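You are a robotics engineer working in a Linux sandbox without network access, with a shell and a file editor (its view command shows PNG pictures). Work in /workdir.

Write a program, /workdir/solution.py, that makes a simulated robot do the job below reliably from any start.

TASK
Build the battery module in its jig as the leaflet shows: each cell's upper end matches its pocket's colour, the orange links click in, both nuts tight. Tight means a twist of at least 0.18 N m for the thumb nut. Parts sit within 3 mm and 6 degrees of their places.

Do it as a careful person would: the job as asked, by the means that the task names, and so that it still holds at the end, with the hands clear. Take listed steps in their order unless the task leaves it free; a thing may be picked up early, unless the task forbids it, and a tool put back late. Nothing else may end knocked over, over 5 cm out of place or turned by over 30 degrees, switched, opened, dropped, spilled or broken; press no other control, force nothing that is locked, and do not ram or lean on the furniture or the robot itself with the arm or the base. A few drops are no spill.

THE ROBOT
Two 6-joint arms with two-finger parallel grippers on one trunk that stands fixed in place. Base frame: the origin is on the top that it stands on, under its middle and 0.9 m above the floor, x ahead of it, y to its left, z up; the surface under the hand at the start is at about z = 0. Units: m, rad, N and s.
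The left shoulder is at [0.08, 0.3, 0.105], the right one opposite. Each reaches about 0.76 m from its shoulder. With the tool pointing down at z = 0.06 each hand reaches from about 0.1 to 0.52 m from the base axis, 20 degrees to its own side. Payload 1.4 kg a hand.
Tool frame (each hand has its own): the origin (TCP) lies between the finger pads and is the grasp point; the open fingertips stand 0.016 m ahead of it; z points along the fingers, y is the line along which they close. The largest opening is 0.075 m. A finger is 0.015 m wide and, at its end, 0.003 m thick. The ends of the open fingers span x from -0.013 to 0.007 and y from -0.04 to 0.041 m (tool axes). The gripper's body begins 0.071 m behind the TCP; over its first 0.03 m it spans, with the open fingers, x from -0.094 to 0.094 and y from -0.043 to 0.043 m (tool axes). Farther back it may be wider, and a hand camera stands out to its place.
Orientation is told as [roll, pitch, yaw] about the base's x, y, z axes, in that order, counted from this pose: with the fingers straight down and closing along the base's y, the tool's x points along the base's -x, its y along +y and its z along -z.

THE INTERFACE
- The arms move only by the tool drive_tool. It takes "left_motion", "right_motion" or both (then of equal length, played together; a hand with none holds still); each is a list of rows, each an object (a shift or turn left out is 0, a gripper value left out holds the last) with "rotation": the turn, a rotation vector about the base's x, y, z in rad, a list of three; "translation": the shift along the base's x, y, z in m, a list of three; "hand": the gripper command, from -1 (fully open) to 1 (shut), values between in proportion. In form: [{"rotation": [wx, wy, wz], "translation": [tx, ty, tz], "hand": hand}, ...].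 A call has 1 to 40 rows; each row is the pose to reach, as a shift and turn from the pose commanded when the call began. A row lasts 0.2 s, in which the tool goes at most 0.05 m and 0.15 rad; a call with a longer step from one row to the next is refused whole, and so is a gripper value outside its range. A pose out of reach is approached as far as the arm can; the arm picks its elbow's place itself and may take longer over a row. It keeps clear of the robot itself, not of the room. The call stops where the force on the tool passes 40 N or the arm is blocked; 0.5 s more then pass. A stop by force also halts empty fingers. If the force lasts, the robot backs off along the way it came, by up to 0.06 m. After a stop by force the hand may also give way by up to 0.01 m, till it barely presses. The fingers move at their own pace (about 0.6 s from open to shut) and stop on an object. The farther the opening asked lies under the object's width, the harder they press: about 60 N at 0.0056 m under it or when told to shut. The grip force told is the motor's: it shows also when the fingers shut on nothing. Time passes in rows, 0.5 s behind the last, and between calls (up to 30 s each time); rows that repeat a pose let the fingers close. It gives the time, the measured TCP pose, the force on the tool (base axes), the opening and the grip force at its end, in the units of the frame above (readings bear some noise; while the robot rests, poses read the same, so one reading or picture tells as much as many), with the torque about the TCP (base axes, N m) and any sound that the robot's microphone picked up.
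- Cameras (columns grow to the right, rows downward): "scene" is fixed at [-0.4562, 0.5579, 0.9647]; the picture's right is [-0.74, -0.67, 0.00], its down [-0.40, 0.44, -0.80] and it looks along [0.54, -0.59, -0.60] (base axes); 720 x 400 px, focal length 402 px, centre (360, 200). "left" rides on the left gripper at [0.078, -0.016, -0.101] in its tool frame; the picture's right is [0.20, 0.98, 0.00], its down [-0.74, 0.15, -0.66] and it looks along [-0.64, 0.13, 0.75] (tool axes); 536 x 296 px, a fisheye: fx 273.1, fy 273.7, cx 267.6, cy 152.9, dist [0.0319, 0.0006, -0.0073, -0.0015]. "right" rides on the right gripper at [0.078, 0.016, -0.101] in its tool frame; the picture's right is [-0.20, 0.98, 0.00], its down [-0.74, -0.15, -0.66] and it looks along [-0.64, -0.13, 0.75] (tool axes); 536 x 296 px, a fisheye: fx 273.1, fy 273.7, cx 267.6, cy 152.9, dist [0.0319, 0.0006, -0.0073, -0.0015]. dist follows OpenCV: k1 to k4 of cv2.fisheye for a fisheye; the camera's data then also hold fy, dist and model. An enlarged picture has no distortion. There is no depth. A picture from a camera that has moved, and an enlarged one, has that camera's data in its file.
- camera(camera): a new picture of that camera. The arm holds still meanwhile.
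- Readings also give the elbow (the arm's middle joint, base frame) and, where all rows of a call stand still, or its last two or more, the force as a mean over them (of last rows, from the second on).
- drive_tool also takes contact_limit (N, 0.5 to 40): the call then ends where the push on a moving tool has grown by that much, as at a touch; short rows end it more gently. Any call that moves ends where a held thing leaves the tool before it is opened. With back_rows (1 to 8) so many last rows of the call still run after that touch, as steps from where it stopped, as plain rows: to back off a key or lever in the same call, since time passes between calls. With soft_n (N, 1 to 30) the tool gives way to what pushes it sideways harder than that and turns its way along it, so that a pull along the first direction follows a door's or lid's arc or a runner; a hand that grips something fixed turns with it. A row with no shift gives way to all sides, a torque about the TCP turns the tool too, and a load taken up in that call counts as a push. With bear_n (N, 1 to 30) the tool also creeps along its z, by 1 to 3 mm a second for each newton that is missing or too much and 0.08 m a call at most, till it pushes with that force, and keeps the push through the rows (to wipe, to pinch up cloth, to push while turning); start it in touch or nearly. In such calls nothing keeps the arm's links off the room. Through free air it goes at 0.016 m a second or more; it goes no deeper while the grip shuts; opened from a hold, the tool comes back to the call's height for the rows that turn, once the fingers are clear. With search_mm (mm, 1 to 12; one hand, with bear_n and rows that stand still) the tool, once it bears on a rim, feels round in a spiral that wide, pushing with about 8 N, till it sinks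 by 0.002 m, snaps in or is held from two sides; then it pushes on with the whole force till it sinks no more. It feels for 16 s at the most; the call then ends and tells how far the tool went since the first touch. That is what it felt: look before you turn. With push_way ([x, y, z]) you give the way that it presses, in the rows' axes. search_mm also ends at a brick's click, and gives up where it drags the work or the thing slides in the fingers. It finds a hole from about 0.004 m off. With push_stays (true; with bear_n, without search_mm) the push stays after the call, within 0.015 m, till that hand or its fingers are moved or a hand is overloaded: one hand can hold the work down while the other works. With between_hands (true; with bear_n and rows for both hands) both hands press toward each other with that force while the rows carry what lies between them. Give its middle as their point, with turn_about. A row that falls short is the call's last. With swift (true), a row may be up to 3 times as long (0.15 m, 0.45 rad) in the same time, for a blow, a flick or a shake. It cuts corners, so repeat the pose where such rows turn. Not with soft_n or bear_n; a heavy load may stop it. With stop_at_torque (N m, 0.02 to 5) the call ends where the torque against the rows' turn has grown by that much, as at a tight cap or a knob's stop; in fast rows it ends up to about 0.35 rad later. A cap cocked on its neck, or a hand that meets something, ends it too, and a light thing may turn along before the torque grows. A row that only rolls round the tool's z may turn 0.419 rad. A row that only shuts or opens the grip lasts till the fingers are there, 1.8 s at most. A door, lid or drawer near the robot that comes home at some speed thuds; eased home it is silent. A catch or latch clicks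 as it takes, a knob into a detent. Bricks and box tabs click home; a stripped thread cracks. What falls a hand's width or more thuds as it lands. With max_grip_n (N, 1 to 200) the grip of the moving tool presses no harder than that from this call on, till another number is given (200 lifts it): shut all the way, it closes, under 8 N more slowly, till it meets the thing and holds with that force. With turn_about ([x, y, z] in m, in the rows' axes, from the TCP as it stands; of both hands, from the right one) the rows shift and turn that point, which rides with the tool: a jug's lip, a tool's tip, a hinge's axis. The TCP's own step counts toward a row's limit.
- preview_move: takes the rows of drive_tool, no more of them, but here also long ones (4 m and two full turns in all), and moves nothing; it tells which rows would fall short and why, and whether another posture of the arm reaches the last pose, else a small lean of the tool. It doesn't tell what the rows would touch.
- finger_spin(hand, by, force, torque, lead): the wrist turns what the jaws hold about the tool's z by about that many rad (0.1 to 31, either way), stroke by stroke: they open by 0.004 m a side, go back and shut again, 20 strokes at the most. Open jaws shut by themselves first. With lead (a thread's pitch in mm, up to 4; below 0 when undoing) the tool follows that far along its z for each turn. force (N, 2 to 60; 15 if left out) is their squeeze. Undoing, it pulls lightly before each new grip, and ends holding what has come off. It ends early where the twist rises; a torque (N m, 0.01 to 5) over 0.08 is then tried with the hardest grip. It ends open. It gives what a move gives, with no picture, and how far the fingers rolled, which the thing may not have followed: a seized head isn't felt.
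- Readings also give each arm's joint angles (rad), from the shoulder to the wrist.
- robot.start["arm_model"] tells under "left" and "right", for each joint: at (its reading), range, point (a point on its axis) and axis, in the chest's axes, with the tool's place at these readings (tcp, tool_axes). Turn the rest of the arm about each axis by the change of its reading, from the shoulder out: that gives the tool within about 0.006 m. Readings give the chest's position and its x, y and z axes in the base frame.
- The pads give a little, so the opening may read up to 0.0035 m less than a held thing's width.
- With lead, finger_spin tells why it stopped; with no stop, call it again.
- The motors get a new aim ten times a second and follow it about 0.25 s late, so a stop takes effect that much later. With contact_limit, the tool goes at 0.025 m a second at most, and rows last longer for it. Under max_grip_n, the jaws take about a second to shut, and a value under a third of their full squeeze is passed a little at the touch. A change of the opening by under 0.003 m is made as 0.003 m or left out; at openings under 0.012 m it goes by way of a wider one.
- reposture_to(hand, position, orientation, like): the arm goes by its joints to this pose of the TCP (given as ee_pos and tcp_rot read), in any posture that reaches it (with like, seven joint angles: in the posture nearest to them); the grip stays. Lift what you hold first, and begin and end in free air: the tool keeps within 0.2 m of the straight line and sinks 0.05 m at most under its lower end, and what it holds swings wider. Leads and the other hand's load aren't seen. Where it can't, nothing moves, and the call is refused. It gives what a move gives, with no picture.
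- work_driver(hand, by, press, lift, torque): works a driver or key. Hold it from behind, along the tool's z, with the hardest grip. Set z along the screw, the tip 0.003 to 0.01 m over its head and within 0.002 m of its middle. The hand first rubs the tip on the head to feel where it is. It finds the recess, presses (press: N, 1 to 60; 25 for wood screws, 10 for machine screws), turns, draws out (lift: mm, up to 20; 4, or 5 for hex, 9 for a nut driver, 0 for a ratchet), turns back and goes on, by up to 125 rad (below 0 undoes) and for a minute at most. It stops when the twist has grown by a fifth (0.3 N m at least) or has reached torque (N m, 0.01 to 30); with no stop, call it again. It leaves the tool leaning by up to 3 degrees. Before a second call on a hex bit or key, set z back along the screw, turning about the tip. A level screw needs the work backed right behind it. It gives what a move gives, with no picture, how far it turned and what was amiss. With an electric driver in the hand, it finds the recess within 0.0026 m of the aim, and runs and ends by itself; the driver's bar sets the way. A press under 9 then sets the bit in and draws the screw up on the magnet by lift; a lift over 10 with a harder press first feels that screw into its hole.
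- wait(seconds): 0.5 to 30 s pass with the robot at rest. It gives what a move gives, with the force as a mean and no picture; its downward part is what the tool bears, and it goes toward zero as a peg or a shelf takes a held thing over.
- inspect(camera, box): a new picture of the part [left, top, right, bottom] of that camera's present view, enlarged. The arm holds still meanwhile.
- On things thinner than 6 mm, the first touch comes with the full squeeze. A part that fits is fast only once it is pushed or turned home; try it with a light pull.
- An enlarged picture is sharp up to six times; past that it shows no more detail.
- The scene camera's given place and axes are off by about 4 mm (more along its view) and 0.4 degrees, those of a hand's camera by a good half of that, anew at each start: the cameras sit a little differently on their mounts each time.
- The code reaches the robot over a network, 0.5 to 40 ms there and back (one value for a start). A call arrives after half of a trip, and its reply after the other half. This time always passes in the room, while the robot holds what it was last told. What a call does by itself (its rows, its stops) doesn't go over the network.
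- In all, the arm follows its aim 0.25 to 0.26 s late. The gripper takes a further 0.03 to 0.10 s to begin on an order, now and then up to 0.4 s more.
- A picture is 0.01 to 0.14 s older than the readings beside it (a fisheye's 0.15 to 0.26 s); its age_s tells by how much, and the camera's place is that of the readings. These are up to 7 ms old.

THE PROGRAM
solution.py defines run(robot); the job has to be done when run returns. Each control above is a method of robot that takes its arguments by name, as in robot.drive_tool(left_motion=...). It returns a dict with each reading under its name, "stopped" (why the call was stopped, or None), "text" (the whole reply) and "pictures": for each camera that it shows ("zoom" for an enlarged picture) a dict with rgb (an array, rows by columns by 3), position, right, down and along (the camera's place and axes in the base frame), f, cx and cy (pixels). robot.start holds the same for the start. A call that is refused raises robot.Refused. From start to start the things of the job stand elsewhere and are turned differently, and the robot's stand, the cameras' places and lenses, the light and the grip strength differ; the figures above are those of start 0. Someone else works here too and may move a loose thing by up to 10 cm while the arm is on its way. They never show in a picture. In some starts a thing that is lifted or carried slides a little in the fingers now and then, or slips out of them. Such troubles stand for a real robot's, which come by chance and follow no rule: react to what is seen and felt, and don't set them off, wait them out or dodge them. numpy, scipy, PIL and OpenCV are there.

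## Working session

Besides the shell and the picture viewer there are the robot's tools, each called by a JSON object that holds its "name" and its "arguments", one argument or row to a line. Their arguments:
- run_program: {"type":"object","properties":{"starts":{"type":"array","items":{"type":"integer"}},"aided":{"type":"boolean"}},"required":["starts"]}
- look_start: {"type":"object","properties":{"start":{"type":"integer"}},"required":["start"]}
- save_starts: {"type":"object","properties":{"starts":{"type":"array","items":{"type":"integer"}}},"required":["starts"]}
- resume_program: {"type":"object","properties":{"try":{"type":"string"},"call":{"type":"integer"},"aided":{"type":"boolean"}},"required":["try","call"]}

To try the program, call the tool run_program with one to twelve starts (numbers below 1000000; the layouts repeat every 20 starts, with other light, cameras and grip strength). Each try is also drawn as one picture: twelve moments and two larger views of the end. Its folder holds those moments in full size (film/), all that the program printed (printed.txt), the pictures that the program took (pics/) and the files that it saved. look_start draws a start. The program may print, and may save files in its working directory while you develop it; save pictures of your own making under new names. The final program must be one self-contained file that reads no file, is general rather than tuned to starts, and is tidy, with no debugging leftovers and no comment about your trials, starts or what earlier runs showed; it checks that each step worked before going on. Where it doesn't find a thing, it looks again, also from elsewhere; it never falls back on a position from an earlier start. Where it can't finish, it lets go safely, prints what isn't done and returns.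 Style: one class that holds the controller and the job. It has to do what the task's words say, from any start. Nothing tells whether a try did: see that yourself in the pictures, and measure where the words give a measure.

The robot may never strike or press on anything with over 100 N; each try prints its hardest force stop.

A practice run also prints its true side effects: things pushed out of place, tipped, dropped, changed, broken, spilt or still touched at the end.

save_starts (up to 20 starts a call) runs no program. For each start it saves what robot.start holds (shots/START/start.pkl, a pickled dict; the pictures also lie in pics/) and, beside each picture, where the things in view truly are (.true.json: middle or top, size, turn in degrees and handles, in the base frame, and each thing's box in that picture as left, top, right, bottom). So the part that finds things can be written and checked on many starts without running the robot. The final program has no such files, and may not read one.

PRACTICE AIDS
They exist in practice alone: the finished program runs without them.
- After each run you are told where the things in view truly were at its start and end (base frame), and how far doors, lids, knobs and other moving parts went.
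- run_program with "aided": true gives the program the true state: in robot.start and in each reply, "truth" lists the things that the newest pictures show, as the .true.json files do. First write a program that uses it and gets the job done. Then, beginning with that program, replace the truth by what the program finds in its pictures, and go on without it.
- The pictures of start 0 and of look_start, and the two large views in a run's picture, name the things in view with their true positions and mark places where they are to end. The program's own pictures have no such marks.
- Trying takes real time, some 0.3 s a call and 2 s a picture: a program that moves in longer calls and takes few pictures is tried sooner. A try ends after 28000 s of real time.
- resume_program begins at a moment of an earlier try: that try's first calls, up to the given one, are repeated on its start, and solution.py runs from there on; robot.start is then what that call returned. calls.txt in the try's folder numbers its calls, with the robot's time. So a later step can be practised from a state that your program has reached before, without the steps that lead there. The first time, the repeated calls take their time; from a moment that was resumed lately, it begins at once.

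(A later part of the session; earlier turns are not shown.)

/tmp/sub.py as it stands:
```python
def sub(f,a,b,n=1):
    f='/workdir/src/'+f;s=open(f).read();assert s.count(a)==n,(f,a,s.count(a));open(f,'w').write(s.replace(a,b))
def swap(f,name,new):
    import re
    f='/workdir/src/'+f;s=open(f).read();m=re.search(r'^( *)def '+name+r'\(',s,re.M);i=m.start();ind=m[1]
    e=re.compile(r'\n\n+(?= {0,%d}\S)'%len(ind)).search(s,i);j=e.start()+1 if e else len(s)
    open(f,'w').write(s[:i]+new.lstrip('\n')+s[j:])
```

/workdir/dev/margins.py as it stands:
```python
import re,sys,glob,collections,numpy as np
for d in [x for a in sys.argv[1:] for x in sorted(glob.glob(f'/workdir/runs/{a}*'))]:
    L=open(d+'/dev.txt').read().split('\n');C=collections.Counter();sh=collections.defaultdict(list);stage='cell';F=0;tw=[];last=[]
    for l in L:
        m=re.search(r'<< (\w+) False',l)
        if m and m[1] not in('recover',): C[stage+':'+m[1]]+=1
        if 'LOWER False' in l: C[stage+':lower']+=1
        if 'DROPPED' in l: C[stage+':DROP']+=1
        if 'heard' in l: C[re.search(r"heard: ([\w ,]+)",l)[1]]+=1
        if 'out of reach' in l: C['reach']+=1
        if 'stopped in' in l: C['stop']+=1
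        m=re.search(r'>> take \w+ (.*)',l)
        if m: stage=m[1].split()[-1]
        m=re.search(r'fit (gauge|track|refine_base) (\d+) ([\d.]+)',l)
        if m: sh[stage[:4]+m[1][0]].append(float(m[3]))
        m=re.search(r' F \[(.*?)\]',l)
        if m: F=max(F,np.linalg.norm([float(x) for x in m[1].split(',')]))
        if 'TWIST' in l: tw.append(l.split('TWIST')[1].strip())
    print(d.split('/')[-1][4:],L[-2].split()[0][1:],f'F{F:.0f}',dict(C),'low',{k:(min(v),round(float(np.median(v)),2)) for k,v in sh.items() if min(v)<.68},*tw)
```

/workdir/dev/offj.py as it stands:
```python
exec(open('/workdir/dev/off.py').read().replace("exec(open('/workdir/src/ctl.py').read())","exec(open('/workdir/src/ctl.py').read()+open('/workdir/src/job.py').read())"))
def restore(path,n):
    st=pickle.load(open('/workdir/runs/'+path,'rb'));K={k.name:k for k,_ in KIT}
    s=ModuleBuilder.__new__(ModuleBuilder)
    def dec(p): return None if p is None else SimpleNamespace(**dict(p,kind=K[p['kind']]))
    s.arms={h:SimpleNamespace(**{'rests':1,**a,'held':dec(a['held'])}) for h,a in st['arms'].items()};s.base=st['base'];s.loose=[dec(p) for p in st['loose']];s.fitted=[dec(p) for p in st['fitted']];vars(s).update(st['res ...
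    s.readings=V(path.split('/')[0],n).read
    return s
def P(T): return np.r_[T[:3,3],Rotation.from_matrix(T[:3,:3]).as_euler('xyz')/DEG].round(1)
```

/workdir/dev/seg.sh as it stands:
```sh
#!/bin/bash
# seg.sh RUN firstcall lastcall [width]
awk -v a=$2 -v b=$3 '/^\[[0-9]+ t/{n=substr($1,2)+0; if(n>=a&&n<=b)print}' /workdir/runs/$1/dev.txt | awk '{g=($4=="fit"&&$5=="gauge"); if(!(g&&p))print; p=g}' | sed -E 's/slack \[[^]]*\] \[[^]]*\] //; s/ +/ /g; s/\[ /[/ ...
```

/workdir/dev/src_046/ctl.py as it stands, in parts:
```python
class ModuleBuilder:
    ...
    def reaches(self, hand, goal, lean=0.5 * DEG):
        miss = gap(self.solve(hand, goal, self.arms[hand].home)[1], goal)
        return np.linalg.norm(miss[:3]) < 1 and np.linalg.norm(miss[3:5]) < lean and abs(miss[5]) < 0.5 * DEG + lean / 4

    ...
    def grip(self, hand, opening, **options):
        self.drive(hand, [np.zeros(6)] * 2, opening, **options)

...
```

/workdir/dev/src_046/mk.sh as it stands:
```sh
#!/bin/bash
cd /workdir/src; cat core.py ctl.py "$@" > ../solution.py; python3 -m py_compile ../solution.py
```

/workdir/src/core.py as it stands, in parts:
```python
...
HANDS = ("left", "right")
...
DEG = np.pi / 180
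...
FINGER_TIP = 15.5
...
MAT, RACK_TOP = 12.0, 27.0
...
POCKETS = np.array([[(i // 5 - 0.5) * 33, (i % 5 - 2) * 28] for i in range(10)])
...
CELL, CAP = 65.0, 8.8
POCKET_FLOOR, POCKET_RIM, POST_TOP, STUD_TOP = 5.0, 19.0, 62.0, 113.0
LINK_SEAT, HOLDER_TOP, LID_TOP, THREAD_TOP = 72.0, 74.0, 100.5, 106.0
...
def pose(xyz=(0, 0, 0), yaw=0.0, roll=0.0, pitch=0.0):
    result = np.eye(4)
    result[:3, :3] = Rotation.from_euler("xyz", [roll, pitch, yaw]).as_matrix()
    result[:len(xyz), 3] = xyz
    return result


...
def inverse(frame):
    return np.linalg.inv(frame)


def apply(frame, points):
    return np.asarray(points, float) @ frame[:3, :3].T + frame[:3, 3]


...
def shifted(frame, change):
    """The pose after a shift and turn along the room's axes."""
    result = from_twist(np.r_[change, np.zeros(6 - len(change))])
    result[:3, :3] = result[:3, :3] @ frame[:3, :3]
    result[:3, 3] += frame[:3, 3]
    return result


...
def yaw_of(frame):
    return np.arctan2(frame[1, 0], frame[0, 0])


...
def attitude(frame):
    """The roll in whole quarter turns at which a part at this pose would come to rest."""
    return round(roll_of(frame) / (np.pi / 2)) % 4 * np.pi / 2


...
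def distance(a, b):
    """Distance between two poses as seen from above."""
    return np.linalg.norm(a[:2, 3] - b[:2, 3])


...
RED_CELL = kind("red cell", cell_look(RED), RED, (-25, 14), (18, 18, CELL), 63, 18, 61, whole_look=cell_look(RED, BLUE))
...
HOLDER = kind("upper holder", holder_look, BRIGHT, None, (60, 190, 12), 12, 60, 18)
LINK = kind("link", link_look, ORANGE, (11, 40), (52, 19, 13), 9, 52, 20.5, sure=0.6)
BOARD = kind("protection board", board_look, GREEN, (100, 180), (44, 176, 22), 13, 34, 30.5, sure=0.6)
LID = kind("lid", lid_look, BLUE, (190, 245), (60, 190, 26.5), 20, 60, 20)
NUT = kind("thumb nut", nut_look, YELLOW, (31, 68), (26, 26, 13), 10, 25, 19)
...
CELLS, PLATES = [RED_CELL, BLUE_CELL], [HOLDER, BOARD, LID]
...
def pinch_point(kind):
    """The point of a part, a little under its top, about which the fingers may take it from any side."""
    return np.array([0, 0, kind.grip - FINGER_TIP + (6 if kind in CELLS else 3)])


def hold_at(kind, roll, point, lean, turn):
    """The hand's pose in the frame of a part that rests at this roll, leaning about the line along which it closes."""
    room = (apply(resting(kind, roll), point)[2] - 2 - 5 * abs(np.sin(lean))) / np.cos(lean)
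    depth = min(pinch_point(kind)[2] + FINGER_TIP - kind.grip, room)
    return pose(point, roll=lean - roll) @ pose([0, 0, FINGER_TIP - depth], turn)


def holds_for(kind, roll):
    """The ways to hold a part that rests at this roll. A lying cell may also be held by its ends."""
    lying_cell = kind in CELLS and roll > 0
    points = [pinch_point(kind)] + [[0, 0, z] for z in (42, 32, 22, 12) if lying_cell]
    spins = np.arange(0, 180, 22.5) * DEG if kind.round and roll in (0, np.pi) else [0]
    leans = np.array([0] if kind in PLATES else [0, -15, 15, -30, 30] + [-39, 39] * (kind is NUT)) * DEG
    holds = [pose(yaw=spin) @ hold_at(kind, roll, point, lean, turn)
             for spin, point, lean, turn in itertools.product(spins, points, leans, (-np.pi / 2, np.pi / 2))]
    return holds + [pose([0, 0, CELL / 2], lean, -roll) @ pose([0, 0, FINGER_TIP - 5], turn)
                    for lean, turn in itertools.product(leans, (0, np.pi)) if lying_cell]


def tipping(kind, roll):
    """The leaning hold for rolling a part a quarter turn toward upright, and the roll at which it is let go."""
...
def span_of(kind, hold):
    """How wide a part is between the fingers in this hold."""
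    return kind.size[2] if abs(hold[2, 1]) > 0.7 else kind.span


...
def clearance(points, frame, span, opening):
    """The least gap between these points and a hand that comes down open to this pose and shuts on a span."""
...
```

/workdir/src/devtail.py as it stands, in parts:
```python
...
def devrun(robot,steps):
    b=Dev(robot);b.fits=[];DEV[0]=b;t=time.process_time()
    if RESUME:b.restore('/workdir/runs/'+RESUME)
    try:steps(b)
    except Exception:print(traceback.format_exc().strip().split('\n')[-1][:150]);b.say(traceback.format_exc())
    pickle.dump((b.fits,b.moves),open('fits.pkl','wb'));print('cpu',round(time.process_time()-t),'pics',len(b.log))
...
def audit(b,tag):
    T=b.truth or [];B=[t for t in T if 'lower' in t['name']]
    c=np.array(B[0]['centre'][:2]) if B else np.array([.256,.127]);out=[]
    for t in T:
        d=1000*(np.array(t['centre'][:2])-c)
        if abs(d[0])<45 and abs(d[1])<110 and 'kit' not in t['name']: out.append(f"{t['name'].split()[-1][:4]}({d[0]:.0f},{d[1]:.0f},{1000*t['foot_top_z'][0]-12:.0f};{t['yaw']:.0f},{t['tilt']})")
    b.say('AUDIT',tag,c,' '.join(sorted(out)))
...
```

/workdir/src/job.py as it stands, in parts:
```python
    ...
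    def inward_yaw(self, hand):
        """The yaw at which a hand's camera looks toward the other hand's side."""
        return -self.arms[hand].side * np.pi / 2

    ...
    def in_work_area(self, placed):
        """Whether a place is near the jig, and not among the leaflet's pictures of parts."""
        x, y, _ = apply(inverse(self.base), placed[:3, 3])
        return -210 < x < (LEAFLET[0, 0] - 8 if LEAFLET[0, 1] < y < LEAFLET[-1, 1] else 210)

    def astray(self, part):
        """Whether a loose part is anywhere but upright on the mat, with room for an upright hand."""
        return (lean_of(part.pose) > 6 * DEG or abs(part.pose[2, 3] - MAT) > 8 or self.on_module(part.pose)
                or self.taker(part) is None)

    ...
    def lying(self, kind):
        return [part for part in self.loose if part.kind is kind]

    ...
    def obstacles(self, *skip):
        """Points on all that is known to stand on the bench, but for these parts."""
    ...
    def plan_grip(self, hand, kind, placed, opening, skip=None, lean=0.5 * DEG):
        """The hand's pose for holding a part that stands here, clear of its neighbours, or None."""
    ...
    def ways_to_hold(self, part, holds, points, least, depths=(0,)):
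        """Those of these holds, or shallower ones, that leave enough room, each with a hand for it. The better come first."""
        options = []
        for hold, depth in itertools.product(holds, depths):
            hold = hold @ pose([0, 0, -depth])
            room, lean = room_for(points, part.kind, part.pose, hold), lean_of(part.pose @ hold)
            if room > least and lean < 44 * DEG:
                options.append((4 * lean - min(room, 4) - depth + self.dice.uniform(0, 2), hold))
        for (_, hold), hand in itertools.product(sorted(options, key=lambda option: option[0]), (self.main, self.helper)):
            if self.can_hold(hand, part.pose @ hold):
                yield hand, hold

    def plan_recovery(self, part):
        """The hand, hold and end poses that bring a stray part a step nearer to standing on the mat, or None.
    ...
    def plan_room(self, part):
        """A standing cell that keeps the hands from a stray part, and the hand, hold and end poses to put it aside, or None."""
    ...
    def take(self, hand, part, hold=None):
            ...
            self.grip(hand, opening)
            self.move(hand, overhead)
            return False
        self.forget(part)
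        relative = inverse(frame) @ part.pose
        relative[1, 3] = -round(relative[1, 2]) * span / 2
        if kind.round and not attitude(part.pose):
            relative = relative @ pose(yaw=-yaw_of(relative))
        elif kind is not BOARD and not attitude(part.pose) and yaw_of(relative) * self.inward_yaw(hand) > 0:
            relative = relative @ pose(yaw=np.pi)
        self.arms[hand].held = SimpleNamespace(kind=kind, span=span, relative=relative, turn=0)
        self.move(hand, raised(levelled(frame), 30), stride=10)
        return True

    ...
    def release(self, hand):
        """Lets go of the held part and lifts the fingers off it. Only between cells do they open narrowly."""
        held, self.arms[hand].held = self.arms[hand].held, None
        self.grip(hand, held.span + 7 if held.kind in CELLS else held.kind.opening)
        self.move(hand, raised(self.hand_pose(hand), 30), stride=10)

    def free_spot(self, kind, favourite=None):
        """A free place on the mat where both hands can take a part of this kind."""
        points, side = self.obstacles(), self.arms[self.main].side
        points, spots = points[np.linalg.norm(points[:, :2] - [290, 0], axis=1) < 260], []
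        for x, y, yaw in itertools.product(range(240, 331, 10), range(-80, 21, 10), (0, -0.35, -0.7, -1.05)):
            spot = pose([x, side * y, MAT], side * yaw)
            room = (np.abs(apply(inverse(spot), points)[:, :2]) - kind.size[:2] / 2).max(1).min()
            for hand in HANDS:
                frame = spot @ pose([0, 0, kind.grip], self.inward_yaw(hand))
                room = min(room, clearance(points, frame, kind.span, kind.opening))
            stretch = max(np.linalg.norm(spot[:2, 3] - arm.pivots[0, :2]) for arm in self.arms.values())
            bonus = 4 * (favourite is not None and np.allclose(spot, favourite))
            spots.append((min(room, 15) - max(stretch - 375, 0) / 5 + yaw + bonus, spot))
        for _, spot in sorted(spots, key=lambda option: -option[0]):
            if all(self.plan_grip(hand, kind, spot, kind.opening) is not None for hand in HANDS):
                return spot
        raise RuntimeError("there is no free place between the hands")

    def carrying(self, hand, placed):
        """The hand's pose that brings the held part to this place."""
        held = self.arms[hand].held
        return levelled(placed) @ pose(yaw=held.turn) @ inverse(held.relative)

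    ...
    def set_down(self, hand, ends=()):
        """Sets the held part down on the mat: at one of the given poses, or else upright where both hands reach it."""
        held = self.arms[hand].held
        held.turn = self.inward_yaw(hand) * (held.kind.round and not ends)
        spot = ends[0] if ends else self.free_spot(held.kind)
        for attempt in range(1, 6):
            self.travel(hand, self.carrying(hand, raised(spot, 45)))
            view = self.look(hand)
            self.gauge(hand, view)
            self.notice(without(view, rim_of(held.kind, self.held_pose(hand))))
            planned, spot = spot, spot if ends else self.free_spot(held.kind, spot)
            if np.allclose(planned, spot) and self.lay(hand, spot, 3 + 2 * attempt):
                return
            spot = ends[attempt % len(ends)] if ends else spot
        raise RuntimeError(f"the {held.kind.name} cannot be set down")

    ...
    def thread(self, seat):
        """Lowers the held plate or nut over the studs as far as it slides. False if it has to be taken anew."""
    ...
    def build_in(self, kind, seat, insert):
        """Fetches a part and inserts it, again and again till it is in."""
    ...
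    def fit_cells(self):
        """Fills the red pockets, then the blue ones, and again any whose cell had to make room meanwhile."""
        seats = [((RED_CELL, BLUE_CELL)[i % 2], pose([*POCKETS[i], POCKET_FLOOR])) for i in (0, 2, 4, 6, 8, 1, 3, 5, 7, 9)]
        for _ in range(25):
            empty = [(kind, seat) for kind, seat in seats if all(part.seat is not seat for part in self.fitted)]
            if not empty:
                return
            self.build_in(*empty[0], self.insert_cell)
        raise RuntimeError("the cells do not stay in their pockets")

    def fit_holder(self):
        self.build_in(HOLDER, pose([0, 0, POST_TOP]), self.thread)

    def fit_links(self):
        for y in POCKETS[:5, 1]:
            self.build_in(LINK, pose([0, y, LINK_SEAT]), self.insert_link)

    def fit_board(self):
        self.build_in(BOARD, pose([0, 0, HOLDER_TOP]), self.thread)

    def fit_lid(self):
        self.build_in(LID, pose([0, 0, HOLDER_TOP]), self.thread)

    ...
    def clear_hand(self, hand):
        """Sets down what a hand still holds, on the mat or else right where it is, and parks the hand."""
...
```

```bash
cd /workdir; python3 dev/margins.py 048_; cat dev/ev2.sh; cat /tmp/seg.sh; grep -nE ">>|<<|noticed|PLAN|DROPPED|AUDIT|LOWER False" runs/048_start225/dev.txt | cut -c1-230 | sed -n '1,140p' | grep -vE "<< (take|let_go|insert_cell) True|>> let_go"
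```

```text
start214 1017 F27 {'snap': 5, 'link:take': 1} low {'cellr': (0.6, 0.96), 'linkt': (0.0, 0.97)} 0.30 0.33 0.30
start221 1027 F23 {'snap': 5} low {'cellr': (0.58, 0.94)} 0.36 0.35 0.28
start222 1004 F19 {'cell:DROP': 1, 'link:take': 1, 'snap': 5} low {'cellr': (0.66, 0.95), 'linkt': (0.0, 0.97)} 0.34 0.31 0.39
start223 1026 F28 {'link:take': 1, 'snap': 5} low {'cellr': (0.67, 0.94), 'linkt': (0.0, 0.97)} 0.34 0.35 0.34
start224 1092 F28 {'cell:lower': 3, 'snap': 5, 'stop': 1, 'lid:take': 1} low {'cellr': (0.64, 0.99), 'lidt': (0.24, 0.93)} 0.28 0.29 0.37
start225 1045 F24 {'holder:take': 1, 'snap': 5, 'board:take': 1} low {'cellr': (0.65, 0.92), 'holdt': (0.07, 0.97)} 0.28 0.30 0.32
start226 1021 F22 {'link:take': 1, 'snap': 5} low {'cellr': (0.59, 0.93), 'linkt': (0.0, 0.97)} 0.32 0.32 0.37
start227 1008 F24 {'snap': 5} low {'cellr': (0.6, 0.93), 'boart': (0.67, 0.84), 'boarg': (0.64, 0.85)} 0.33 0.32 0.29
start228 992 F23 {'snap': 5} low {'cellr': (0.64, 0.96)} 0.31 0.29 0.31
start229 996 F28 {'snap': 5} low {'cellr': (0.63, 0.95)} 0.30 0.26 0.35
start230 1040 F19 {'snap': 5} low {'cellr': (0.65, 0.9)} 0.29 0.27 0.35
start231 989 F25 {'snap': 5} low {'cellr': (0.64, 0.95)} 0.35 0.33 0.41
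#!/bin/bash
grep -E "SABOT|DROPPED|TRUTH|MID|PLAN|FAILED|Error|<< take False|let_go False|LOWER False|FLIPPED|meet|blocked" /workdir/runs/$1/dev.txt | sed -E 's/ t[0-9]+ / /;s/, /,/g' | awk -v a=${2:-0} -v b=${3:-9999} '{n=substr($1,2)+0} n>=a && n<=b' | cut -c1-${4:-170}
seg () 
{ 
    awk -v a=$2 -v b=$3 '{n=substr($1,2)+0} n>=a && n<=b' runs/$1/dev.txt | sed -E 's/ t[0-9]+ / /;s/, /,/g;s/ +/ /g;s/\[ /[/g' | sed -E 's/slack (\[[^]]*\]) \[[^]]*\]/s\1/' | cut -c1-${4:-150}
}
1:[0 t0 p0] >> prepare
43:[32 t41 p14] << prepare 
44:[32 t41 p14] AUDIT prepare [0.26 0.13] 
45:[32 t41 p14] >> survey 
47:[34 t43 p15] noticed red(335,327,-0) red(335,291,-0) red(293,399,-1) red(293,363,-1) red(291,256,-1) blu(336,363,-0) blu(292,327,-1) blu(291,292,-1)
49:[36 t48 p16] noticed red(338,292,-0) red(338,328,-0) red(294,364,-0) red(295,400,0) blu(339,400,1) blu(338,364,-0) blu(337,257,-0) blu(294,293,-0) blu(294,329,-0) pro(396,328,-0)
51:[38 t52 p17] noticed upp(365,122,0)
54:[41 t57 p18] noticed lin(290,-250,-1) lin(290,-287,-0) lin(290,-175,-1) lin(290,-212,-1) thu(229,-189,-0)
56:[43 t62 p19] noticed lin(291,-289,-1) lin(292,-251,-1) lid(388,-219,-5)
58:[45 t66 p20] noticed lin(292,-135,-1) lin(291,-173,-0) lin(291,-211,1) thu(230,-139,0) thu(229,-187,0)
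59:[45 t66 p20] << survey 
60:[45 t66 p20] AUDIT find_kit [0.26 0.13] 
61:[45 t66 p20] >> take left red cell
64:[48 t74 p21] noticed red(294,254,-1) red(339,289,-0) red(339,326,0) blu(295,290,-0) blu(295,326,1) blu(338,254,-0)
79:[59 t88 p23] >> insert_cell
101:[74 t106 p26] >> take left red cell
104:[77 t110 p27] noticed red(338,327,-0) red(294,364,0) red(338,292,-0) blu(337,256,-1) blu(294,328,0) blu(338,364,1) pro(396,328,1)
117:[86 t121 p29] >> insert_cell
137:[99 t137 p32] >> take left red cell
140:[102 t141 p33] noticed red(294,364,-0) red(295,400,0) red(338,328,-1) blu(294,293,-0) blu(338,364,-0) blu(339,400,1) blu(337,257,-1) blu(294,329,-0) pro(396,328,-0)
153:[111 t152 p35] >> insert_cell
173:[124 t167 p38] >> take left red cell
176:[127 t171 p39] noticed red(294,364,-1) red(294,400,0) blu(293,329,-1) blu(336,257,-1) blu(293,293,-0) blu(338,364,-0) pro(395,328,-0)
188:[135 t181 p41] >> insert_cell
210:[150 t199 p44] >> take left red cell
213:[153 t204 p45] noticed red(293,401,-1) blu(292,295,-0) blu(293,330,-0) blu(337,365,-1) blu(337,401,-0) pro(394,330,-1)
226:[162 t214 p47] >> insert_cell
249:[178 t233 p50] >> take left blue cell
252:[181 t237 p51] noticed blu(294,328,1) blu(294,292,0) blu(338,255,-0) upp(364,126,-2)
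266:[191 t248 p53] >> insert_cell
287:[205 t266 p56] >> take left blue cell
290:[208 t271 p57] noticed blu(294,292,-1) blu(294,328,0) blu(339,400,0) pro(396,328,1)
304:[218 t283 p59] >> insert_cell
329:[235 t301 p63] >> take left blue cell
332:[238 t306 p64] noticed blu(294,328,-0) pro(395,328,0)
345:[247 t316 p66] >> insert_cell
362:[257 t330 p69] >> take left blue cell
365:[260 t336 p70] noticed blu(337,364,-1) blu(338,400,0) pro(395,329,-0)
379:[270 t347 p72] >> insert_cell
397:[281 t361 p75] >> take left blue cell
400:[284 t366 p76] noticed blu(338,401,-1) pro(394,330,-1)
415:[295 t377 p78] >> insert_cell
435:[308 t393 p81] AUDIT fit_cells [0.26 0.13] cell(-16,-28,5;-1,180) cell(-16,-56,5;-93,0) cell(-16,0,5;-89,0) cell(-16,27,5;-91,180) cell(-16,56,5;-90,0) cell(17,-28,5;-45,0) cell(17,-57,5;-1,180) cell(17,0,5;-90,180) cell(17,28
436:[308 t393 p81] >> study_module
441:[312 t397 p82] << study_module 
442:[312 t397 p82] >> take left upper holder
444:[314 t399 p83] noticed upp(366,124,0)
450:[318 t406 p84] << take False
451:[318 t406 p84] >> survey 
453:[320 t408 p85] noticed upp(344,63,1)ASTRAY[0, 0, -2]
454:[320 t408 p85] << survey 
455:[320 t408 p85] PLAN upper holder [344, 63, 13, 0, 0, -2] None 0.0
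456:[320 t408 p85] >> shift blue cell left 
457:[320 t408 p85] >> take left blue cell
464:[322 t414 p86] noticed blu(280,66,6)ASTRAY[0, 0, -1] upp(342,62,1)ASTRAY[0, 0, -2]
478:[331 t424 p89] >> set_down left 
482:[334 t429 p90] noticed 
488:[339 t436 p91] << set_down 
489:[339 t436 p91] << shift 
490:[339 t436 p91] >> study_module
495:[343 t442 p92] << study_module 
496:[343 t442 p92] >> take left upper holder
499:[345 t444 p93] noticed upp(344,63,1)
512:[354 t456 p95] >> thread
533:[370 t473 p100] << thread True
534:[370 t473 p100] AUDIT fit_holder [0.26 0.13] cell(-16,-28,5;-1,180) cell(-16,-56,5;-93,0) cell(-16,0,5;-89,0) cell(-16,27,5;-91,180) cell(-16,56,5;-90,0) cell(17,-28,5;-45,0) cell(17,0,5;-90,180) cell(17,28,5;-90,0) cell(17,56
535:[370 t473 p100] >> shift link right
536:[370 t473 p100] >> take right link 
540:[374 t481 p101] noticed lin(292,-175,-0) lin(292,-137,-0) lin(291,-213,1) thu(230,-141,0) thu(230,-188,1)
552:[382 t491 p103] >> set_down right 
556:[385 t495 p104] noticed lin(291,-173,-0) lin(291,-211,0) thu(229,-138,-0) thu(229,-186,-0)
562:[390 t503 p105] << set_down 
563:[390 t503 p105] << shift 
564:[390 t503 p105] >> take left link
568:[394 t513 p106] noticed lin(249,-87,2) lin(290,-181,2) lin(290,-221,2) thu(227,-146,0)
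583:[405 t524 p108] >> insert_link
601:[417 t539 p110] >> press_link link
611:[426 t555 p110] << press_link True
612:[426 t555 p110] << insert_link True
613:[426 t555 p110] >> shift link right
614:[426 t555 p110] >> take right link 
618:[430 t563 p111] noticed lin(292,-213,-0) lin(292,-175,-1) lin(292,-251,1) lin(291,-289,0) lid(389,-220,-2) thu(231,-189,0) thu(231,-142,-0)
629:[437 t572 p113] >> set_down right 
633:[440 t576 p114] noticed lin(291,-211,0) thu(229,-138,-0) thu(229,-186,-0)
639:[445 t584 p115] << set_down 
640:[445 t584 p115] << shift 
641:[445 t584 p115] >> take left link
645:[449 t594 p116] noticed lin(248,-87,2) lin(289,-220,2) thu(227,-145,0)
658:[458 t603 p118] >> insert_link
```

```bash
cd /workdir; . /tmp/seg.sh; grep -nE "stopped in|LOWER False|take False" runs/048_start224/dev.txt | cut -c1-260; n=$(grep -E "stopped in" runs/048_start224/dev.txt | sed -E 's/^\[([0-9]+).*/\1/'); seg 048_start224 $((n-12)) $((n+10)) 210
```

```text
280:[203 t262 p55] LOWER False ('blue cell', np.float64(4.5))
288:[209 t275 p57] LOWER False ('blue cell', np.float64(3.9))
297:[216 t288 p59] LOWER False ('blue cell', np.float64(3.0))
754:[545 t717 p125]     l 6 [237.1 128.9 111.9] [-3.6 -1.9  0.8] slack [0. 0. 0.] [0. 0. 0.] F [3.9, -2.2, 4.2]  w 0.0 0.2 {'bear_n': 30} stopped in row 3 (left hand): the force on the tool passed its limit at 40 N (the readings are from after the stop); the c
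970:[697 t926 p156] << take False
[533 p124] l 2 [240.5 130.4 111.6] [-0.2 -0.5 -89.2] s[0.5 -1.1 1.5] F [1.4,-1.1,0.4] w 51.3 26.3 
[534 p124] l 5 [238.9 132. 107.1] [-0.2 -0.5 -89.2] s[1.8 -1. -4.4] F [0.7,-1.1,4.0] w 51.3 26.1 
[534 p124] LOWER True ('link',np.float64(1.3))
[534 p124] >> let_go
[535 p124] l 2 [239. 132.3 105.7] [-0.2 -0.5 -89.2] s[1.7 -1.3 -3. ] F [0.2,-0.6,1.6] w 66.4 0.0 
[536 p124] l 6 [237.1 135.2 133.4] [-1.2 -0.2 -89.2] s[1.8 -2.9 2.5] F [-0.9,1.0,-1.8] w 66.4 0.0 
[537 p125] fit track 73 0.91 d [-1.5 0. 0.1] [-0. 0. 0.]
[537 p125] fit track 62 0.78 d [-1.2 0.6 1.3] [-0. -0. 0.2]
[537 p125] << let_go True
[537 p125] >> press_link link
[538 p125] l 16 [238.6 132.1 137.6] [-0.9 0.2 0.6] s[0.6 -1.5 0.5] F [0.2,-0.8,-0.2] w 0.0 4.9 
[539 p125] l 4 [238.1 131.7 118. ] [-0.8 0.3 0.6] s[1.2 -1.1 0.1] F [-0.1,-0.4,0.0] w 0.0 5.0 
[540 p125] l 2 [238.7 131.4 117.8] [-0.1 -0. 1.2] s[2.1 -1.6 0.6] F [0.0,1.4,-1.1] w 0.0 5.3 
[541 p125] l 4 [238.4 131.6 115.2] [-1. -0.2 0.9] s[1. -1. -2.2] F [-1.4,0.9,0.8] w 0.0 5.1 
[542 p125] l 6 [238.4 131.5 114.5] [-1.4 -0.6 0.9] s[1. -0.9 -1.7] F [2.1,-0.7,11.3] w 0.0 5.4 {'bear_n': 12} 
[543 p125] l 6 [238. 131.4 113.5] [-2.1 -1.4 0.8] s[1.4 -0.7 -1. ] F [2.7,0.3,18.9] w 0.0 5.2 {'bear_n': 20} 
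[544 p125] l 6 [237.7 130.9 112.8] [-2.6 -1.9 0.8] s[1.7 -0.2 -0.5] F [0.9,2.3,24.1] w 0.0 4.8 {'bear_n': 25} 
[545 p125] l 6 [237.1 128.9 111.9] [-3.6 -1.9 0.8] s[0. 0. 0.] F [3.9,-2.2,4.2] w 0.0 0.2 {'bear_n': 30} stopped in row 3 (left hand): the force on the tool passed its limit at 40 N (the readings are from after
[546 p125] l 6 [241.3 130.2 145.3] [0. -0.4 0.8] s[-1.8 0.6 3. ] F [-1.6,1.7,-0.8] w 0.0 0.1 
[546 p125] << press_link True
[546 p125] << insert_link True
[546 p125] >> shift link right
[546 p125] >> take right link 
[547 p125] l 3 [241.5 130. 153.9] [0.1 -0.4 0.9] s[-0.2 0.1 -0.3] F [-1.8,0.3,-1.0] w 0.0 0.1 
[548 p125] l 13 [248.9 379.3 168. ] [0.4 0.2 -22.2] s[1.1 0.7 0. ] F [0.0,-1.1,1.4] w 0.0 0.1 
[549 p125] r 12 [274.7 -242.5 167.6] [0.2 -0.1 90.4] s[0.5 -0.8 0.5] F [-1.1,-1.3,-1.1] w 75.1 0.1 
[550 p126] noticed lin(275,-244,-1) lin(275,-282,-1) lid(371,-210,-5) thu(213,-184,-0)
[551 p126] r 11 [274. -243.7 48.3] [-0.2 0.1 90.8] s[0.8 -0.2 -1.1] F [0.5,0.1,1.0] w 65.9 0.0 
[552 p127] fit track 78 0.97 d [0.8 2.8 -2.4] [-0. 0. -0.5]
[552 p127] fit track 77 0.96 d [0.8 2.9 -2.5] [-0. 0. -0.6]
[553 p127] r 4 [275.8 -240.7 30.4] [-0.5 -0. 90.4] s[-0.3 -0.3 -1.7] F [0.3,-0.9,0.1] w 65.9 0.0 
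[554 p128] fit track 78 0.97 d [0. 2.1 -0.4] [-0. 0. 0.2]
[554 p128] fit track 78 0.97 d [0. 2.1 -0.4] [-0. 0. 0.3]
[555 p128] r 2 [274.4 -239.9 27.5] [0.2 -0. 90.5] s[0.7 0.6 -0.6] F [0.5,-0.5,0.7] w 65.9 0.1 
```

```bash
cd /workdir; for d in runs/037_* runs/042_* runs/047_* runs/048_*; do [ -f $d/dev.txt ] && grep -E ">> take|<< take|noticed" $d/dev.txt | awk -v d=$(basename $d) '/>> take/{k=$NF; last=""} /<< take False/{print d, k, $1; f=1; next} /noticed/{if(f&&index($0,substr(k=="holder"?"upp":k=="board"?"pro":k=="nut"?"thu":k,1,3))){print "      ",substr($0,index($0,"noticed")+8,130); f=0}}'; done | cut -c1-150
```

```text
042_start1 nut [215
       lin(295,-168,-0) lin(294,-130,-1) lin(295,-206,-0) thu(233,-182,-0) thu(244,-54,6)ASTRAY[92, 0, 116]
042_start1 nut [224
       lin(295,-172,2) lin(295,-133,2) thu(232,-187,-0) thu(243,-54,19)ASTRAY[126, -9, 100]
042_start1 nut [233
       lin(295,-129,-0) thu(243,-52,12)ASTRAY[85, -1, 115]
042_start1 nut [248
       lin(295,-130,-1) lin(295,-168,-1) lin(295,-206,0) thu(233,-182,-0) thu(243,-54,9)ASTRAY[92, 0, 117]
042_start1 nut [292
       lin(295,-130,-0) lin(295,-168,-0) thu(255,-54,18)ASTRAY[115, -6, -81]
042_start1 nut [299
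       lin(295,-134,1) lin(295,-173,1) thu(231,-188,-0) thu(240,-59,21)ASTRAY[127, -7, 98]
042_start1 nut [302
       lin(296,-170,1) lin(295,-131,1) lin(297,-208,1) thu(233,-185,1)
042_start1 nut [306
       lin(295,-129,-0) lin(295,-168,-0) thu(240,-56,10)ASTRAY[86, 1, 105]
042_start1 nut [396
       lin(296,-133,1) thu(241,-38,1)
042_start1 nut [428
       lin(296,-133,1) thu(241,-39,1)
042_start1 cell [487
042_start1 cell [573
042_start1 cell [640
042_start1 cell [713
042_start114 nut [98
       lin(286,-132,0) lin(286,-169,1) lin(287,-207,1) thu(241,-60,-0) thu(225,-184,1)
042_start114 nut [156
       lin(287,-138,1) thu(268,-19,1)
042_start114 nut [188
       lin(286,-138,1) lin(286,-178,1) thu(267,-19,0)
042_start114 cell [248
042_start114 cell [328
042_start114 cell [425
042_start114 cell [505
042_start156 nut [72
       lin(281,-134,-1) lin(281,-171,-0) lin(281,-209,0) lin(281,-247,1) lid(377,-216,-1) thu(219,-185,0) thu(253,-35,-1)
042_start156 nut [135
       lin(280,-131,-0) thu(237,5,13)ASTRAY[-180, 0, 0]
042_start156 nut [168
       lin(282,-136,1) thu(236,-1,8)ASTRAY[174, 3, 0]
042_start156 nut [205
       lin(283,-133,0) thu(238,-67,13)ASTRAY[180, 0, 0]
042_start156 nut [210
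       lin(282,-211,1) lin(282,-173,0) lin(282,-134,1) thu(219,-186,1) thu(237,-68,13)ASTRAY[-180, 0, 0]
042_start156 cell [355
042_start156 cell [437
042_start156 cell [526
042_start31 nut [90
042_start31 cell [136
042_start31 cell [220
042_start31 cell [298
042_start31 cell [384
042_start6 nut [74
       lin(289,-177,1) lin(290,-139,0) lin(288,-215,1) thu(254,-45,-0) thu(227,-190,1)
042_start6 nut [131
       lin(288,-140,0) thu(224,-193,-0) thu(250,-40,1)
042_start6 nut [164
       lin(289,-141,0) thu(225,-193,0) thu(250,-41,1)
042_start6 cell [219
042_start6 cell [289
042_start6 cell [357
042_start9 nut [76
       lin(287,-134,1) lin(287,-172,1) lin(287,-210,1) thu(243,-40,-0) thu(225,-185,1)
042_start9 nut [135
       lin(287,-135,1) thu(242,-38,1) thu(224,-189,1)
042_start9 nut [168
       lin(288,-136,1) thu(245,-39,1) thu(225,-189,1)
042_start9 cell [232
042_start9 cell [286
042_start9 cell [306
042_start9 cell [327
042_start9 cell [421
042_start9 cell [496
047_start214 lid [678
047_start216 link [532
       lin(295,-146,-1) thu(218,-136,0) thu(219,-184,1)
047_start218 nut [889
       thu(280,-66,23)ASTRAY[123, 8, 36]
047_start218 nut [895
       thu(277,-62,13)ASTRAY[90, 0, 27]
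047_start220 link [463
       lin(290,-247,-0) lin(290,-286,-0) lin(277,-112,-1) lid(387,-216,-2) thu(228,-138,-0) thu(228,-186,0)
047_start610 link [406
       lin(274,-87,-1) lin(290,-279,-0)ASTRAY[-2, 6, -1] lin(290,-203,-3) lin(290,-240,-0)ASTRAY[0, 7, 0] lid(386,-208,-1) thu(227,-131,-
048_start214 link [505
       lin(284,-246,-1) lin(284,-284,-0) lid(381,-214,-4) thu(223,-185,-1)
048_start222 link [350
       lin(285,-64,-1) lin(272,-170,-0) lin(272,-208,-0) thu(211,-136,-0) thu(210,-184,-0)
048_start223 link [355
       lin(336,-63,-1) lin(274,-249,-1) lin(274,-173,-0) lin(274,-211,-0) lid(370,-217,-1) thu(212,-139,-0) thu(212,-187,-0)
048_start224 lid [697
       lid(308,-182,-4)
048_start225 holder [318
       upp(344,63,1)ASTRAY[0, 0, -2]
048_start225 board [644
       pro(396,328,-0)
048_start226 link [362
       lin(290,-106,0) lin(289,-213,-1) lin(291,-175,-3) thu(227,-140,-0) thu(226,-188,0)
```

```bash
cd /workdir; . /tmp/seg.sh; seg 048_start225 636 652 170; ls runs/048_start228/*.pkl; grep AUDIT runs/048_start228/dev.txt | cut -c1-40; cat > /tmp/cov.py <<'EOF'
exec(open('/workdir/dev/offj.py').read())
import collections,re
RUN='048_start228'
pic={m[2]:int(m[1])-1 for m in re.finditer(r' p(\d+)\] AUDIT (\w+)',open(f'/workdir/runs/{RUN}/dev.txt').read())}
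which=sys.argv[1:]
for name,ck,K in (('holder','fit_cells',HOLDER),('link','fit_holder',LINK),('board','fit_links',BOARD),('lid','fit_board',LID),('nut','fit_lid',NUT),('cell','survey',RED_CELL)):
    if name not in which: continue
    s=restore(f'{RUN}/ck_{ck}.pkl',pic['find_kit' if ck=='survey' else ck]);s.dice=np.random.default_rng(0);s.snags=0
    rng=np.random.default_rng(1);C=collections.Counter();bad=[];t=time.time()
    parts=s.lying(K);n=0
    while n<150:
        part=parts[rng.integers(len(parts))];home=part.pose
        r,a=rng.uniform(25,100),rng.uniform(0,2*np.pi)
        new=shifted(home,[r*np.cos(a),r*np.sin(a),0,0,0,rng.normal(0,3)*DEG])
        pts=s.obstacles(part);loc=apply(inverse(new),pts)
        x,y,_=apply(inverse(s.base),new[:3,3])
        if (np.abs(loc[:,:2])-K.size[:2]/2).max(1).min()<6 or x+K.size[0]/2>160 or x-K.size[0]/2<-52: continue
        n+=1;part.pose=new
        if not s.in_work_area(new): res='outside'
        elif not s.astray(part): res='plain'
        elif s.plan_recovery(part): res='recovery'
        elif s.plan_room(part): res='room'
        else: res='NONE'
        C[res]+=1
        if res not in('plain','recovery'): bad.append((res,int(x+256),int(y+127)))
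        part.pose=home
    print(name,dict(C),bad[:16],round(time.time()-t))
EOF
(python3 /tmp/cov.py holder link board > /tmp/o0 2>&1 & python3 /tmp/cov.py lid nut cell > /tmp/o1 2>&1; wait); cat /tmp/o0 /tmp/o1
```

```text
[636 p152] noticed pro(396,328,-0)
[637 p152] l 10 [396.2 327. 58.5] [0. 0.1 -90.9] s[-0.3 0.7 -1.3] F [-0.5,-0.5,0.8] w 49.8 0.0 
[638 p153] fit track 120 0.97 d [-1.2 -2.5 -0.1] [0.3 -0. -0.2]
[638 p153] fit track 120 0.97 d [-1.2 -2.5 -0.1] [0.3 -0. -0.2]
[639 p153] l 4 [395.5 324.6 44.4] [0.2 0.1 -90.9] s[-0.7 0.5 -2.2] F [1.6,0.5,0.9] w 49.8 0.1 
[640 p153] l 2 [394.8 325.6 41.4] [0.1 0. -90.7] s[-0.6 0.1 -1.5] F [0.0,0.5,1.9] w 49.8 0.2 
[641 p154] fit track 115 0.93 d [0.1 0.5 -0.1] [0.1 -0. 0.1]
[641 p154] fit track 115 0.93 d [0.1 0.5 -0.1] [0.1 -0. 0.1]
[642 p154] l 2 [394.4 325.8 39.9] [-0.4 0.1 -90.8] s[-0.3 0. -0. ] F [-0.5,-0.1,-0.7] w 43.1 27.5 {'max_grip_n': 30} 
[643 p154] l 2 [394.4 325.8 39.9] [-0.4 0.1 -90.8] s[-0.3 0. -0. ] F [0.8,0.5,0.2] w 48.1 0.1 
[644 p154] l 7 [396.6 326.7 165.4] [1.7 0.2 -90.7] s[-0.6 0.9 2.5] F [-0.1,0.8,-0.6] w 48.1 0.1 
[644 p154] << take False
[644 p154] >> study_module
[645 p154] l 12 [264.8 125.4 148.9] [-0.1 0.4 -91. ] s[0. -1.3 0.5] F [-0.8,1.4,-0.4] w 75.0 0.1 
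[646 p154] l 3 [264.8 125.3 148.9] [-0.1 0.4 -91. ] s[0. -1.2 0.5] F [-0.5,1.1,-0.7] w 75.0 0.1 
[647 p155] fit refine_base 67 0.93 d [0.2 -0.1 -0.1] [-0.1 0. 0.1]
[647 p155] << study_module 
[647 p155] >> take left protection board
[648 p155] l 12 [394.2 324.2 168.5] [2.1 0.1 -90.7] s[0.6 1.3 -0.6] F [-2.2,-0.5,-0.5] w 75.0 0.0 
[649 p156] noticed pro(396,328,-0)
[650 p156] l 10 [396.9 326.9 58.2] [0.1 0.1 -90.6] s[-0.9 1. -0.9] F [-0.5,0.0,0.5] w 46.9 0.1 
[651 p156] l 2 [395.7 327.6 56.6] [-0.1 0. -90.6] s[-0.6 1.3 -0.3] F [0.2,-0.4,0.5] w 46.9 0.0 
[652 p157] fit track 115 0.97 d [-1.7 -1.3 -0.1] [0.3 -0. 0. ]
[652 p157] fit track 115 0.97 d [-1.7 -1.3 -0.1] [0.3 -0. 0. ]
runs/048_start228/ck_fit_board.pkl
runs/048_start228/ck_fit_cells.pkl
runs/048_start228/ck_fit_holder.pkl
runs/048_start228/ck_fit_lid.pkl
runs/048_start228/ck_fit_links.pkl
runs/048_start228/ck_fit_nuts.pkl
runs/048_start228/ck_survey.pkl
runs/048_start228/fits.pkl
[32 t41 p14] AUDIT prepare [0.26 0.13] 
[45 t64 p20] AUDIT find_kit [0.26 0.13] 
[289 t366 p80] AUDIT fit_cells [0.26 0.1
[319 t399 p89] AUDIT fit_holder [0.26 0.
[581 t777 p139] AUDIT fit_links [0.26 0.
[614 t815 p148] AUDIT fit_board [0.26 0.
[673 t889 p162] AUDIT fit_lid [0.26 0.13
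[990 t1502 p215] AUDIT fit_nuts [0.26 0.
holder {'plain': 146, 'room': 4} [('room', 332, 110), ('room', 335, 105), ('room', 337, 107), ('room', 337, 88)] 8
link {'plain': 141, 'recovery': 6, 'NONE': 3} [('NONE', 318, -251), ('NONE', 316, -276), ('NONE', 317, -164)] 7
board {'plain': 150} [] 10
lid {'plain': 150} [] 3
nut {'plain': 150} [] 4
cell {'plain': 150} [] 8
```

```bash
cd /workdir; cp -r src dev/src_048; cat > /tmp/e.py <<'EOF'
exec(open('/tmp/sub.py').read())
swap('core.py','holds_for','''
def holds_for(kind, roll):
    """The ways to hold a part that rests at this roll: also a plate off its middle, a link by its sides, a cell by its ends."""
    lying_cell = kind in CELLS and roll > 0
    points = [pinch_point(kind)] + [[0, 0, z] for z in (42, 32, 22, 12) if lying_cell]
    points += [pinch_point(kind) + [0, y, 0] for y in (-75, -50, -25, 25, 50, 75) if kind in (HOLDER, LID)]
    spins = np.arange(0, 180, 180 if kind in PLATES or roll not in (0, np.pi) else 22.5 if kind.round else 90) * DEG
    leans = np.array([0] if kind in PLATES else [0, -15, 15, -30, 30] + [-39, 39] * (kind is NUT)) * DEG
    holds = [pose(yaw=spin) @ hold_at(kind, roll, point, lean, turn)
             for spin, point, lean, turn in itertools.product(spins, points, leans, (-np.pi / 2, np.pi / 2))]
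    return holds + [pose([0, 0, CELL / 2], lean, -roll) @ pose([0, 0, FINGER_TIP - 5], turn)
                    for lean, turn in itertools.product(leans, (0, np.pi)) if lying_cell]
''')
sub('core.py','''    return kind.size[2] if abs(hold[2, 1]) > 0.7 else kind.span
''','''    return (kind.span, kind.span if kind.round else kind.size[1], kind.size[2])[np.abs(hold[:3, 1]).argmax()]
''')
sub('job.py','''                options.append((4 * lean - min(room, 4) - depth + self.dice.uniform(0, 2), hold))
''','''                lever = abs(hold[1, 3]) * (part.kind in PLATES)
                options.append((4 * lean + lever / 10 - min(room, 4) - depth + self.dice.uniform(0, 2), hold))
''')
sub('job.py','''not attitude(part.pose) and yaw_of(relative) * self.inward_yaw(hand) > 0:''','''not attitude(part.pose) and np.cos(yaw_of(relative) + self.inward_yaw(hand) / 2) < 0:''')
sub('job.py','''        self.grip(hand, held.span + 7 if held.kind in CELLS else held.kind.opening)
''','''        self.grip(hand, held.span + (7 if held.kind in CELLS else 14))
''')
swap('job.py','free_spot','''
    def free_spot(self, carrier, favourite=None):
        """A free place on the mat for the part that a hand holds, where both hands can take it."""
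        kind, points, side = self.arms[carrier].held.kind, self.obstacles(), self.arms[self.main].side
        points, spots = points[np.linalg.norm(points[:, :2] - [290, 0], axis=1) < 260], []
        for x, y, yaw in itertools.product(range(240, 331, 10), range(-80, 21, 10), (0, -0.35, -0.7, -1.05)):
            spot = pose([x, side * y, MAT], side * yaw)
            room = (np.abs(apply(inverse(spot), points)[:, :2]) - kind.size[:2] / 2).max(1).min()
            for hand in HANDS:
                frame = spot @ pose([0, 0, kind.grip], self.inward_yaw(hand))
                room = min(room, clearance(points, frame, kind.span, kind.opening))
            held = self.arms[carrier].held
            room = min(room, clearance(points, self.carrying(carrier, spot), held.span, held.span + 14))
            stretch = max(np.linalg.norm(spot[:2, 3] - arm.pivots[0, :2]) for arm in self.arms.values())
            bonus = 4 * (favourite is not None and np.allclose(spot, favourite))
            spots.append((min(room, 15) - max(stretch - 375, 0) / 5 + yaw + bonus, room, spot))
        spots.sort(key=lambda option: -option[0])
        for lean, (_, room, spot) in itertools.product((3 * DEG, 45 * DEG), spots):
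            if (room > 0 and self.reaches(carrier, self.carrying(carrier, spot), lean)
                    and all(self.plan_grip(hand, kind, spot, kind.opening) is not None for hand in HANDS)):
                return spot
        raise RuntimeError("there is no free place between the hands")
''')
sub('job.py','self.free_spot(held.kind)','self.free_spot(hand)')
sub('job.py','self.free_spot(held.kind, spot)','self.free_spot(hand, spot)')
sub('job.py','''if all(part.seat is not seat for part in self.fitted)]''','''if all(distance(part.seat, seat) > 1 for part in self.fitted)]''')
swap('job.py','fit_holder','''
    def fit_holder(self):
        self.build_in(HOLDER, pose([0, 0, POST_TOP]), self.cover_cells)

    def cover_cells(self, seat):
        """Threads the holder on. If a cell had to make room for taking it, that goes back first."""
        if len(self.fitted) == len(POCKETS):
            return self.thread(seat)
        self.set_down(self.main)
        self.fit_cells()
        return False
''')
EOF
python3 /tmp/e.py; grep -n "kind in (\|kind in CELLS\|kind in PLATES" src/core.py | head -3; (python3 /tmp/cov.py holder link board > /tmp/o0 2>&1 & python3 /tmp/cov.py lid nut cell > /tmp/o1 2>&1; wait); cat /tmp/o0 /tmp/o1; cat src/x9.py src/x10.py src/h9.py
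```

```text
363:    return np.array([0, 0, kind.grip - FINGER_TIP + (6 if kind in CELLS else 3)])
375:    lying_cell = kind in CELLS and roll > 0
377:    points += [pinch_point(kind) + [0, y, 0] for y in (-75, -50, -25, 25, 50, 75) if kind in (HOLDER, LID)]
holder {'plain': 146, 'recovery': 4} [] 9
link {'plain': 141, 'recovery': 9} [] 7
board {'plain': 150} [] 11
lid {'plain': 150} [] 4
nut {'plain': 150} [] 5
cell {'plain': 150} [] 9
def run(robot):
    def steps(b,H):
        b.prepare();b.find_kit();b.checkpoint('survey');build_in=b.build_in
        def bi(*a):
            H.left=int(H.rng.integers(5,26)) if H.rng.random()<.55 and not b.missing() and not any(attitude(p.pose) for p in b.loose) else None
            if not trial(b,H,a[0].name[0],lambda:build_in(*a)): raise KeyError('end')
        b.build_in=bi;b.fit_cells();audit(b,'cells')
    harness(robot,steps)
def run(robot):
    def steps(b,H):
        b.prepare();b.find_kit();b.checkpoint('survey');build_in=b.build_in
        def bi(*a):
            odds={'ell':0,'ink':.6,'nut':1}.get(a[0].name[-3:],.5)
            H.left=int(H.rng.integers(3,30)) if H.rng.random()<odds and not b.missing() and not any(attitude(p.pose) for p in b.loose) else None
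            if not trial(b,H,a[0].name[-5:],lambda:build_in(*a)): raise KeyError('end')
        b.build_in=bi
        b.fit_cells();b.fit_holder();b.checkpoint('holder');b.fit_links();b.fit_board();b.fit_lid();b.checkpoint('lid');b.fit_nuts();audit(b,'end')
        for h in HANDS: b.clear_hand(h)
    harness(robot,steps)
MAXCALLS=1900
def harness(robot,steps,salt=0):
    seed=salt+int(abs(robot.start['left_ee_pos'][0]*1e4+robot.start['right_ee_pos'][0]*1e8+sum(robot.start['left_joint angles'])*1e3+(robot.start['pictures']['scene']['rgb'].sum() if 'scene' in robot.start.get('pictures',{}) else 0)))
    H=SimpleNamespace(rng=np.random.default_rng(seed),left=None,b=None,drops=0);real=robot.drive_tool
    class R:
        start=robot.start;Refused=robot.Refused
        def __getattr__(w,n): return getattr(robot,n)
        def drive_tool(w,**k):
            b=H.b;h='left' if 'left_motion' in k else 'right';held=b.arms[h].held;rows=k[h+'_motion']
            if held and H.left is not None and len(rows)>2:
                if H.left<len(rows)-2:
                    j=H.left;rows[:]=rows[:j+2]+[dict(rows[j+1]) for _ in range(3)];rows[j]['hand']=1-2*(held.span+5)/WIDEST
                    b.say('SABOTAGE',held.kind.name,j,len(rows),b.tag);H.left=None;H.drops+=1
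                    r=dict(real(**k));r['text']+=' left the tool';r['stopped']='slip';return r
                H.left-=len(rows)-2
            return real(**k)
    def where(b,w):
        B=[t for t in b.truth or [] if 'lower' in t['name']]
        b.say('TRUTH',[(np.round(1000*np.array(t['centre'])-np.r_[[256,127]-b.base[:2,3],0]).astype(int).tolist(),round(t['yaw']),t.get('tilt')) for t in b.truth or [] if w in t['name'] and 'holder' not in t['name'] and (w=='nut' or t.get('tilt',0)>8)])
    def go(b):
        H.b=b;plan_recovery,plan_room=b.plan_recovery,b.plan_room
        def pr(p):
            where(b,{'ell':'module cell','ink':'link'}.get(p.kind.name[-3:],p.kind.name[-3:]));b.checkpoint(str(b.ncall));b.say('MID',middle_of(p.kind,p.pose).round());return plan_recovery(p)
        def rm(p): r=plan_room(p);b.say('PLAN ROOM',r and (PP(r[0].pose),PP(r[3][0])));return r
        b.plan_recovery,b.plan_room=pr,rm
        steps(b,H)
    devrun(R(),go)
def trial(b,H,name,fn):
    n,d=b.ncall,H.drops
    try:
        fn()
        if H.drops>d or b.ncall-n>60: print(name,b.ncall-n,end='; ')
        return True
    except RuntimeError as e:
        b.say('FAILED',traceback.format_exc());print('FAILED',name,b.ncall,e,end='; ')
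        for h in HANDS: b.clear_hand(h)
    finally: H.left=None
```

```bash
cd /workdir; cat > /tmp/e.py <<'EOF'
exec(open('/tmp/sub.py').read())
swap('job.py','free_spot','''
    def free_spot(self, carrier, favourite=None):
        """A free place on the mat for the part that a hand holds, where both hands can take it."""
        held, points, side = self.arms[carrier].held, self.obstacles(), self.arms[self.main].side
        kind, points, spots = held.kind, points[np.linalg.norm(points[:, :2] - [290, 0], axis=1) < 260], []
        for x, y, yaw in itertools.product(range(240, 331, 10), range(-80, 21, 10), (0, -0.35, -0.7, -1.05)):
            spot = pose([x, side * y, MAT], side * yaw)
            room = min((np.abs(apply(inverse(spot), points)[:, :2]) - kind.size[:2] / 2).max(1).min(),
                       clearance(points, self.carrying(carrier, spot), held.span, held.span + 14))
            for hand in HANDS:
                frame = spot @ pose([0, 0, kind.grip], self.inward_yaw(hand))
                room = min(room, clearance(points, frame, kind.span, kind.opening))
            stretch = max(np.linalg.norm(spot[:2, 3] - arm.pivots[0, :2]) for arm in self.arms.values())
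            bonus = 4 * (favourite is not None and np.allclose(spot, favourite))
            spots.append((min(room, 15) - max(stretch - 375, 0) / 5 + yaw + bonus, room, spot))
        spots.sort(key=lambda option: -option[0])
        for (lean, least), (_, room, spot) in itertools.product(((3 * DEG, 6), (45 * DEG, -4)), spots):
            if (room > least and self.reaches(carrier, self.carrying(carrier, spot), lean)
                    and all(self.plan_grip(hand, kind, spot, kind.opening) is not None for hand in HANDS)):
                return spot
        raise RuntimeError("there is no free place between the hands")
''')
EOF
python3 /tmp/e.py; cd src; cat > x11.py <<'EOF'
RESUME='048_start225/ck_fit_cells.pkl'
def run(robot):
    def go(b):
        b.fit_holder();audit(b,'holder');b.build_in(LINK,pose([0,POCKETS[0,1],LINK_SEAT]),b.insert_link);audit(b,'link')
        for h in HANDS:b.clear_hand(h)
    devrun(robot,go)
EOF
./mk.sh job.py devtail.py x11.py; sed -n '307,310p' ../runs/048_start225/calls.txt | cut -c1-150
```

```text
307 392.6 s drive_tool
308 392.6 s inspect
309 394.1 s drive_tool
310 395.6 s drive_tool
```

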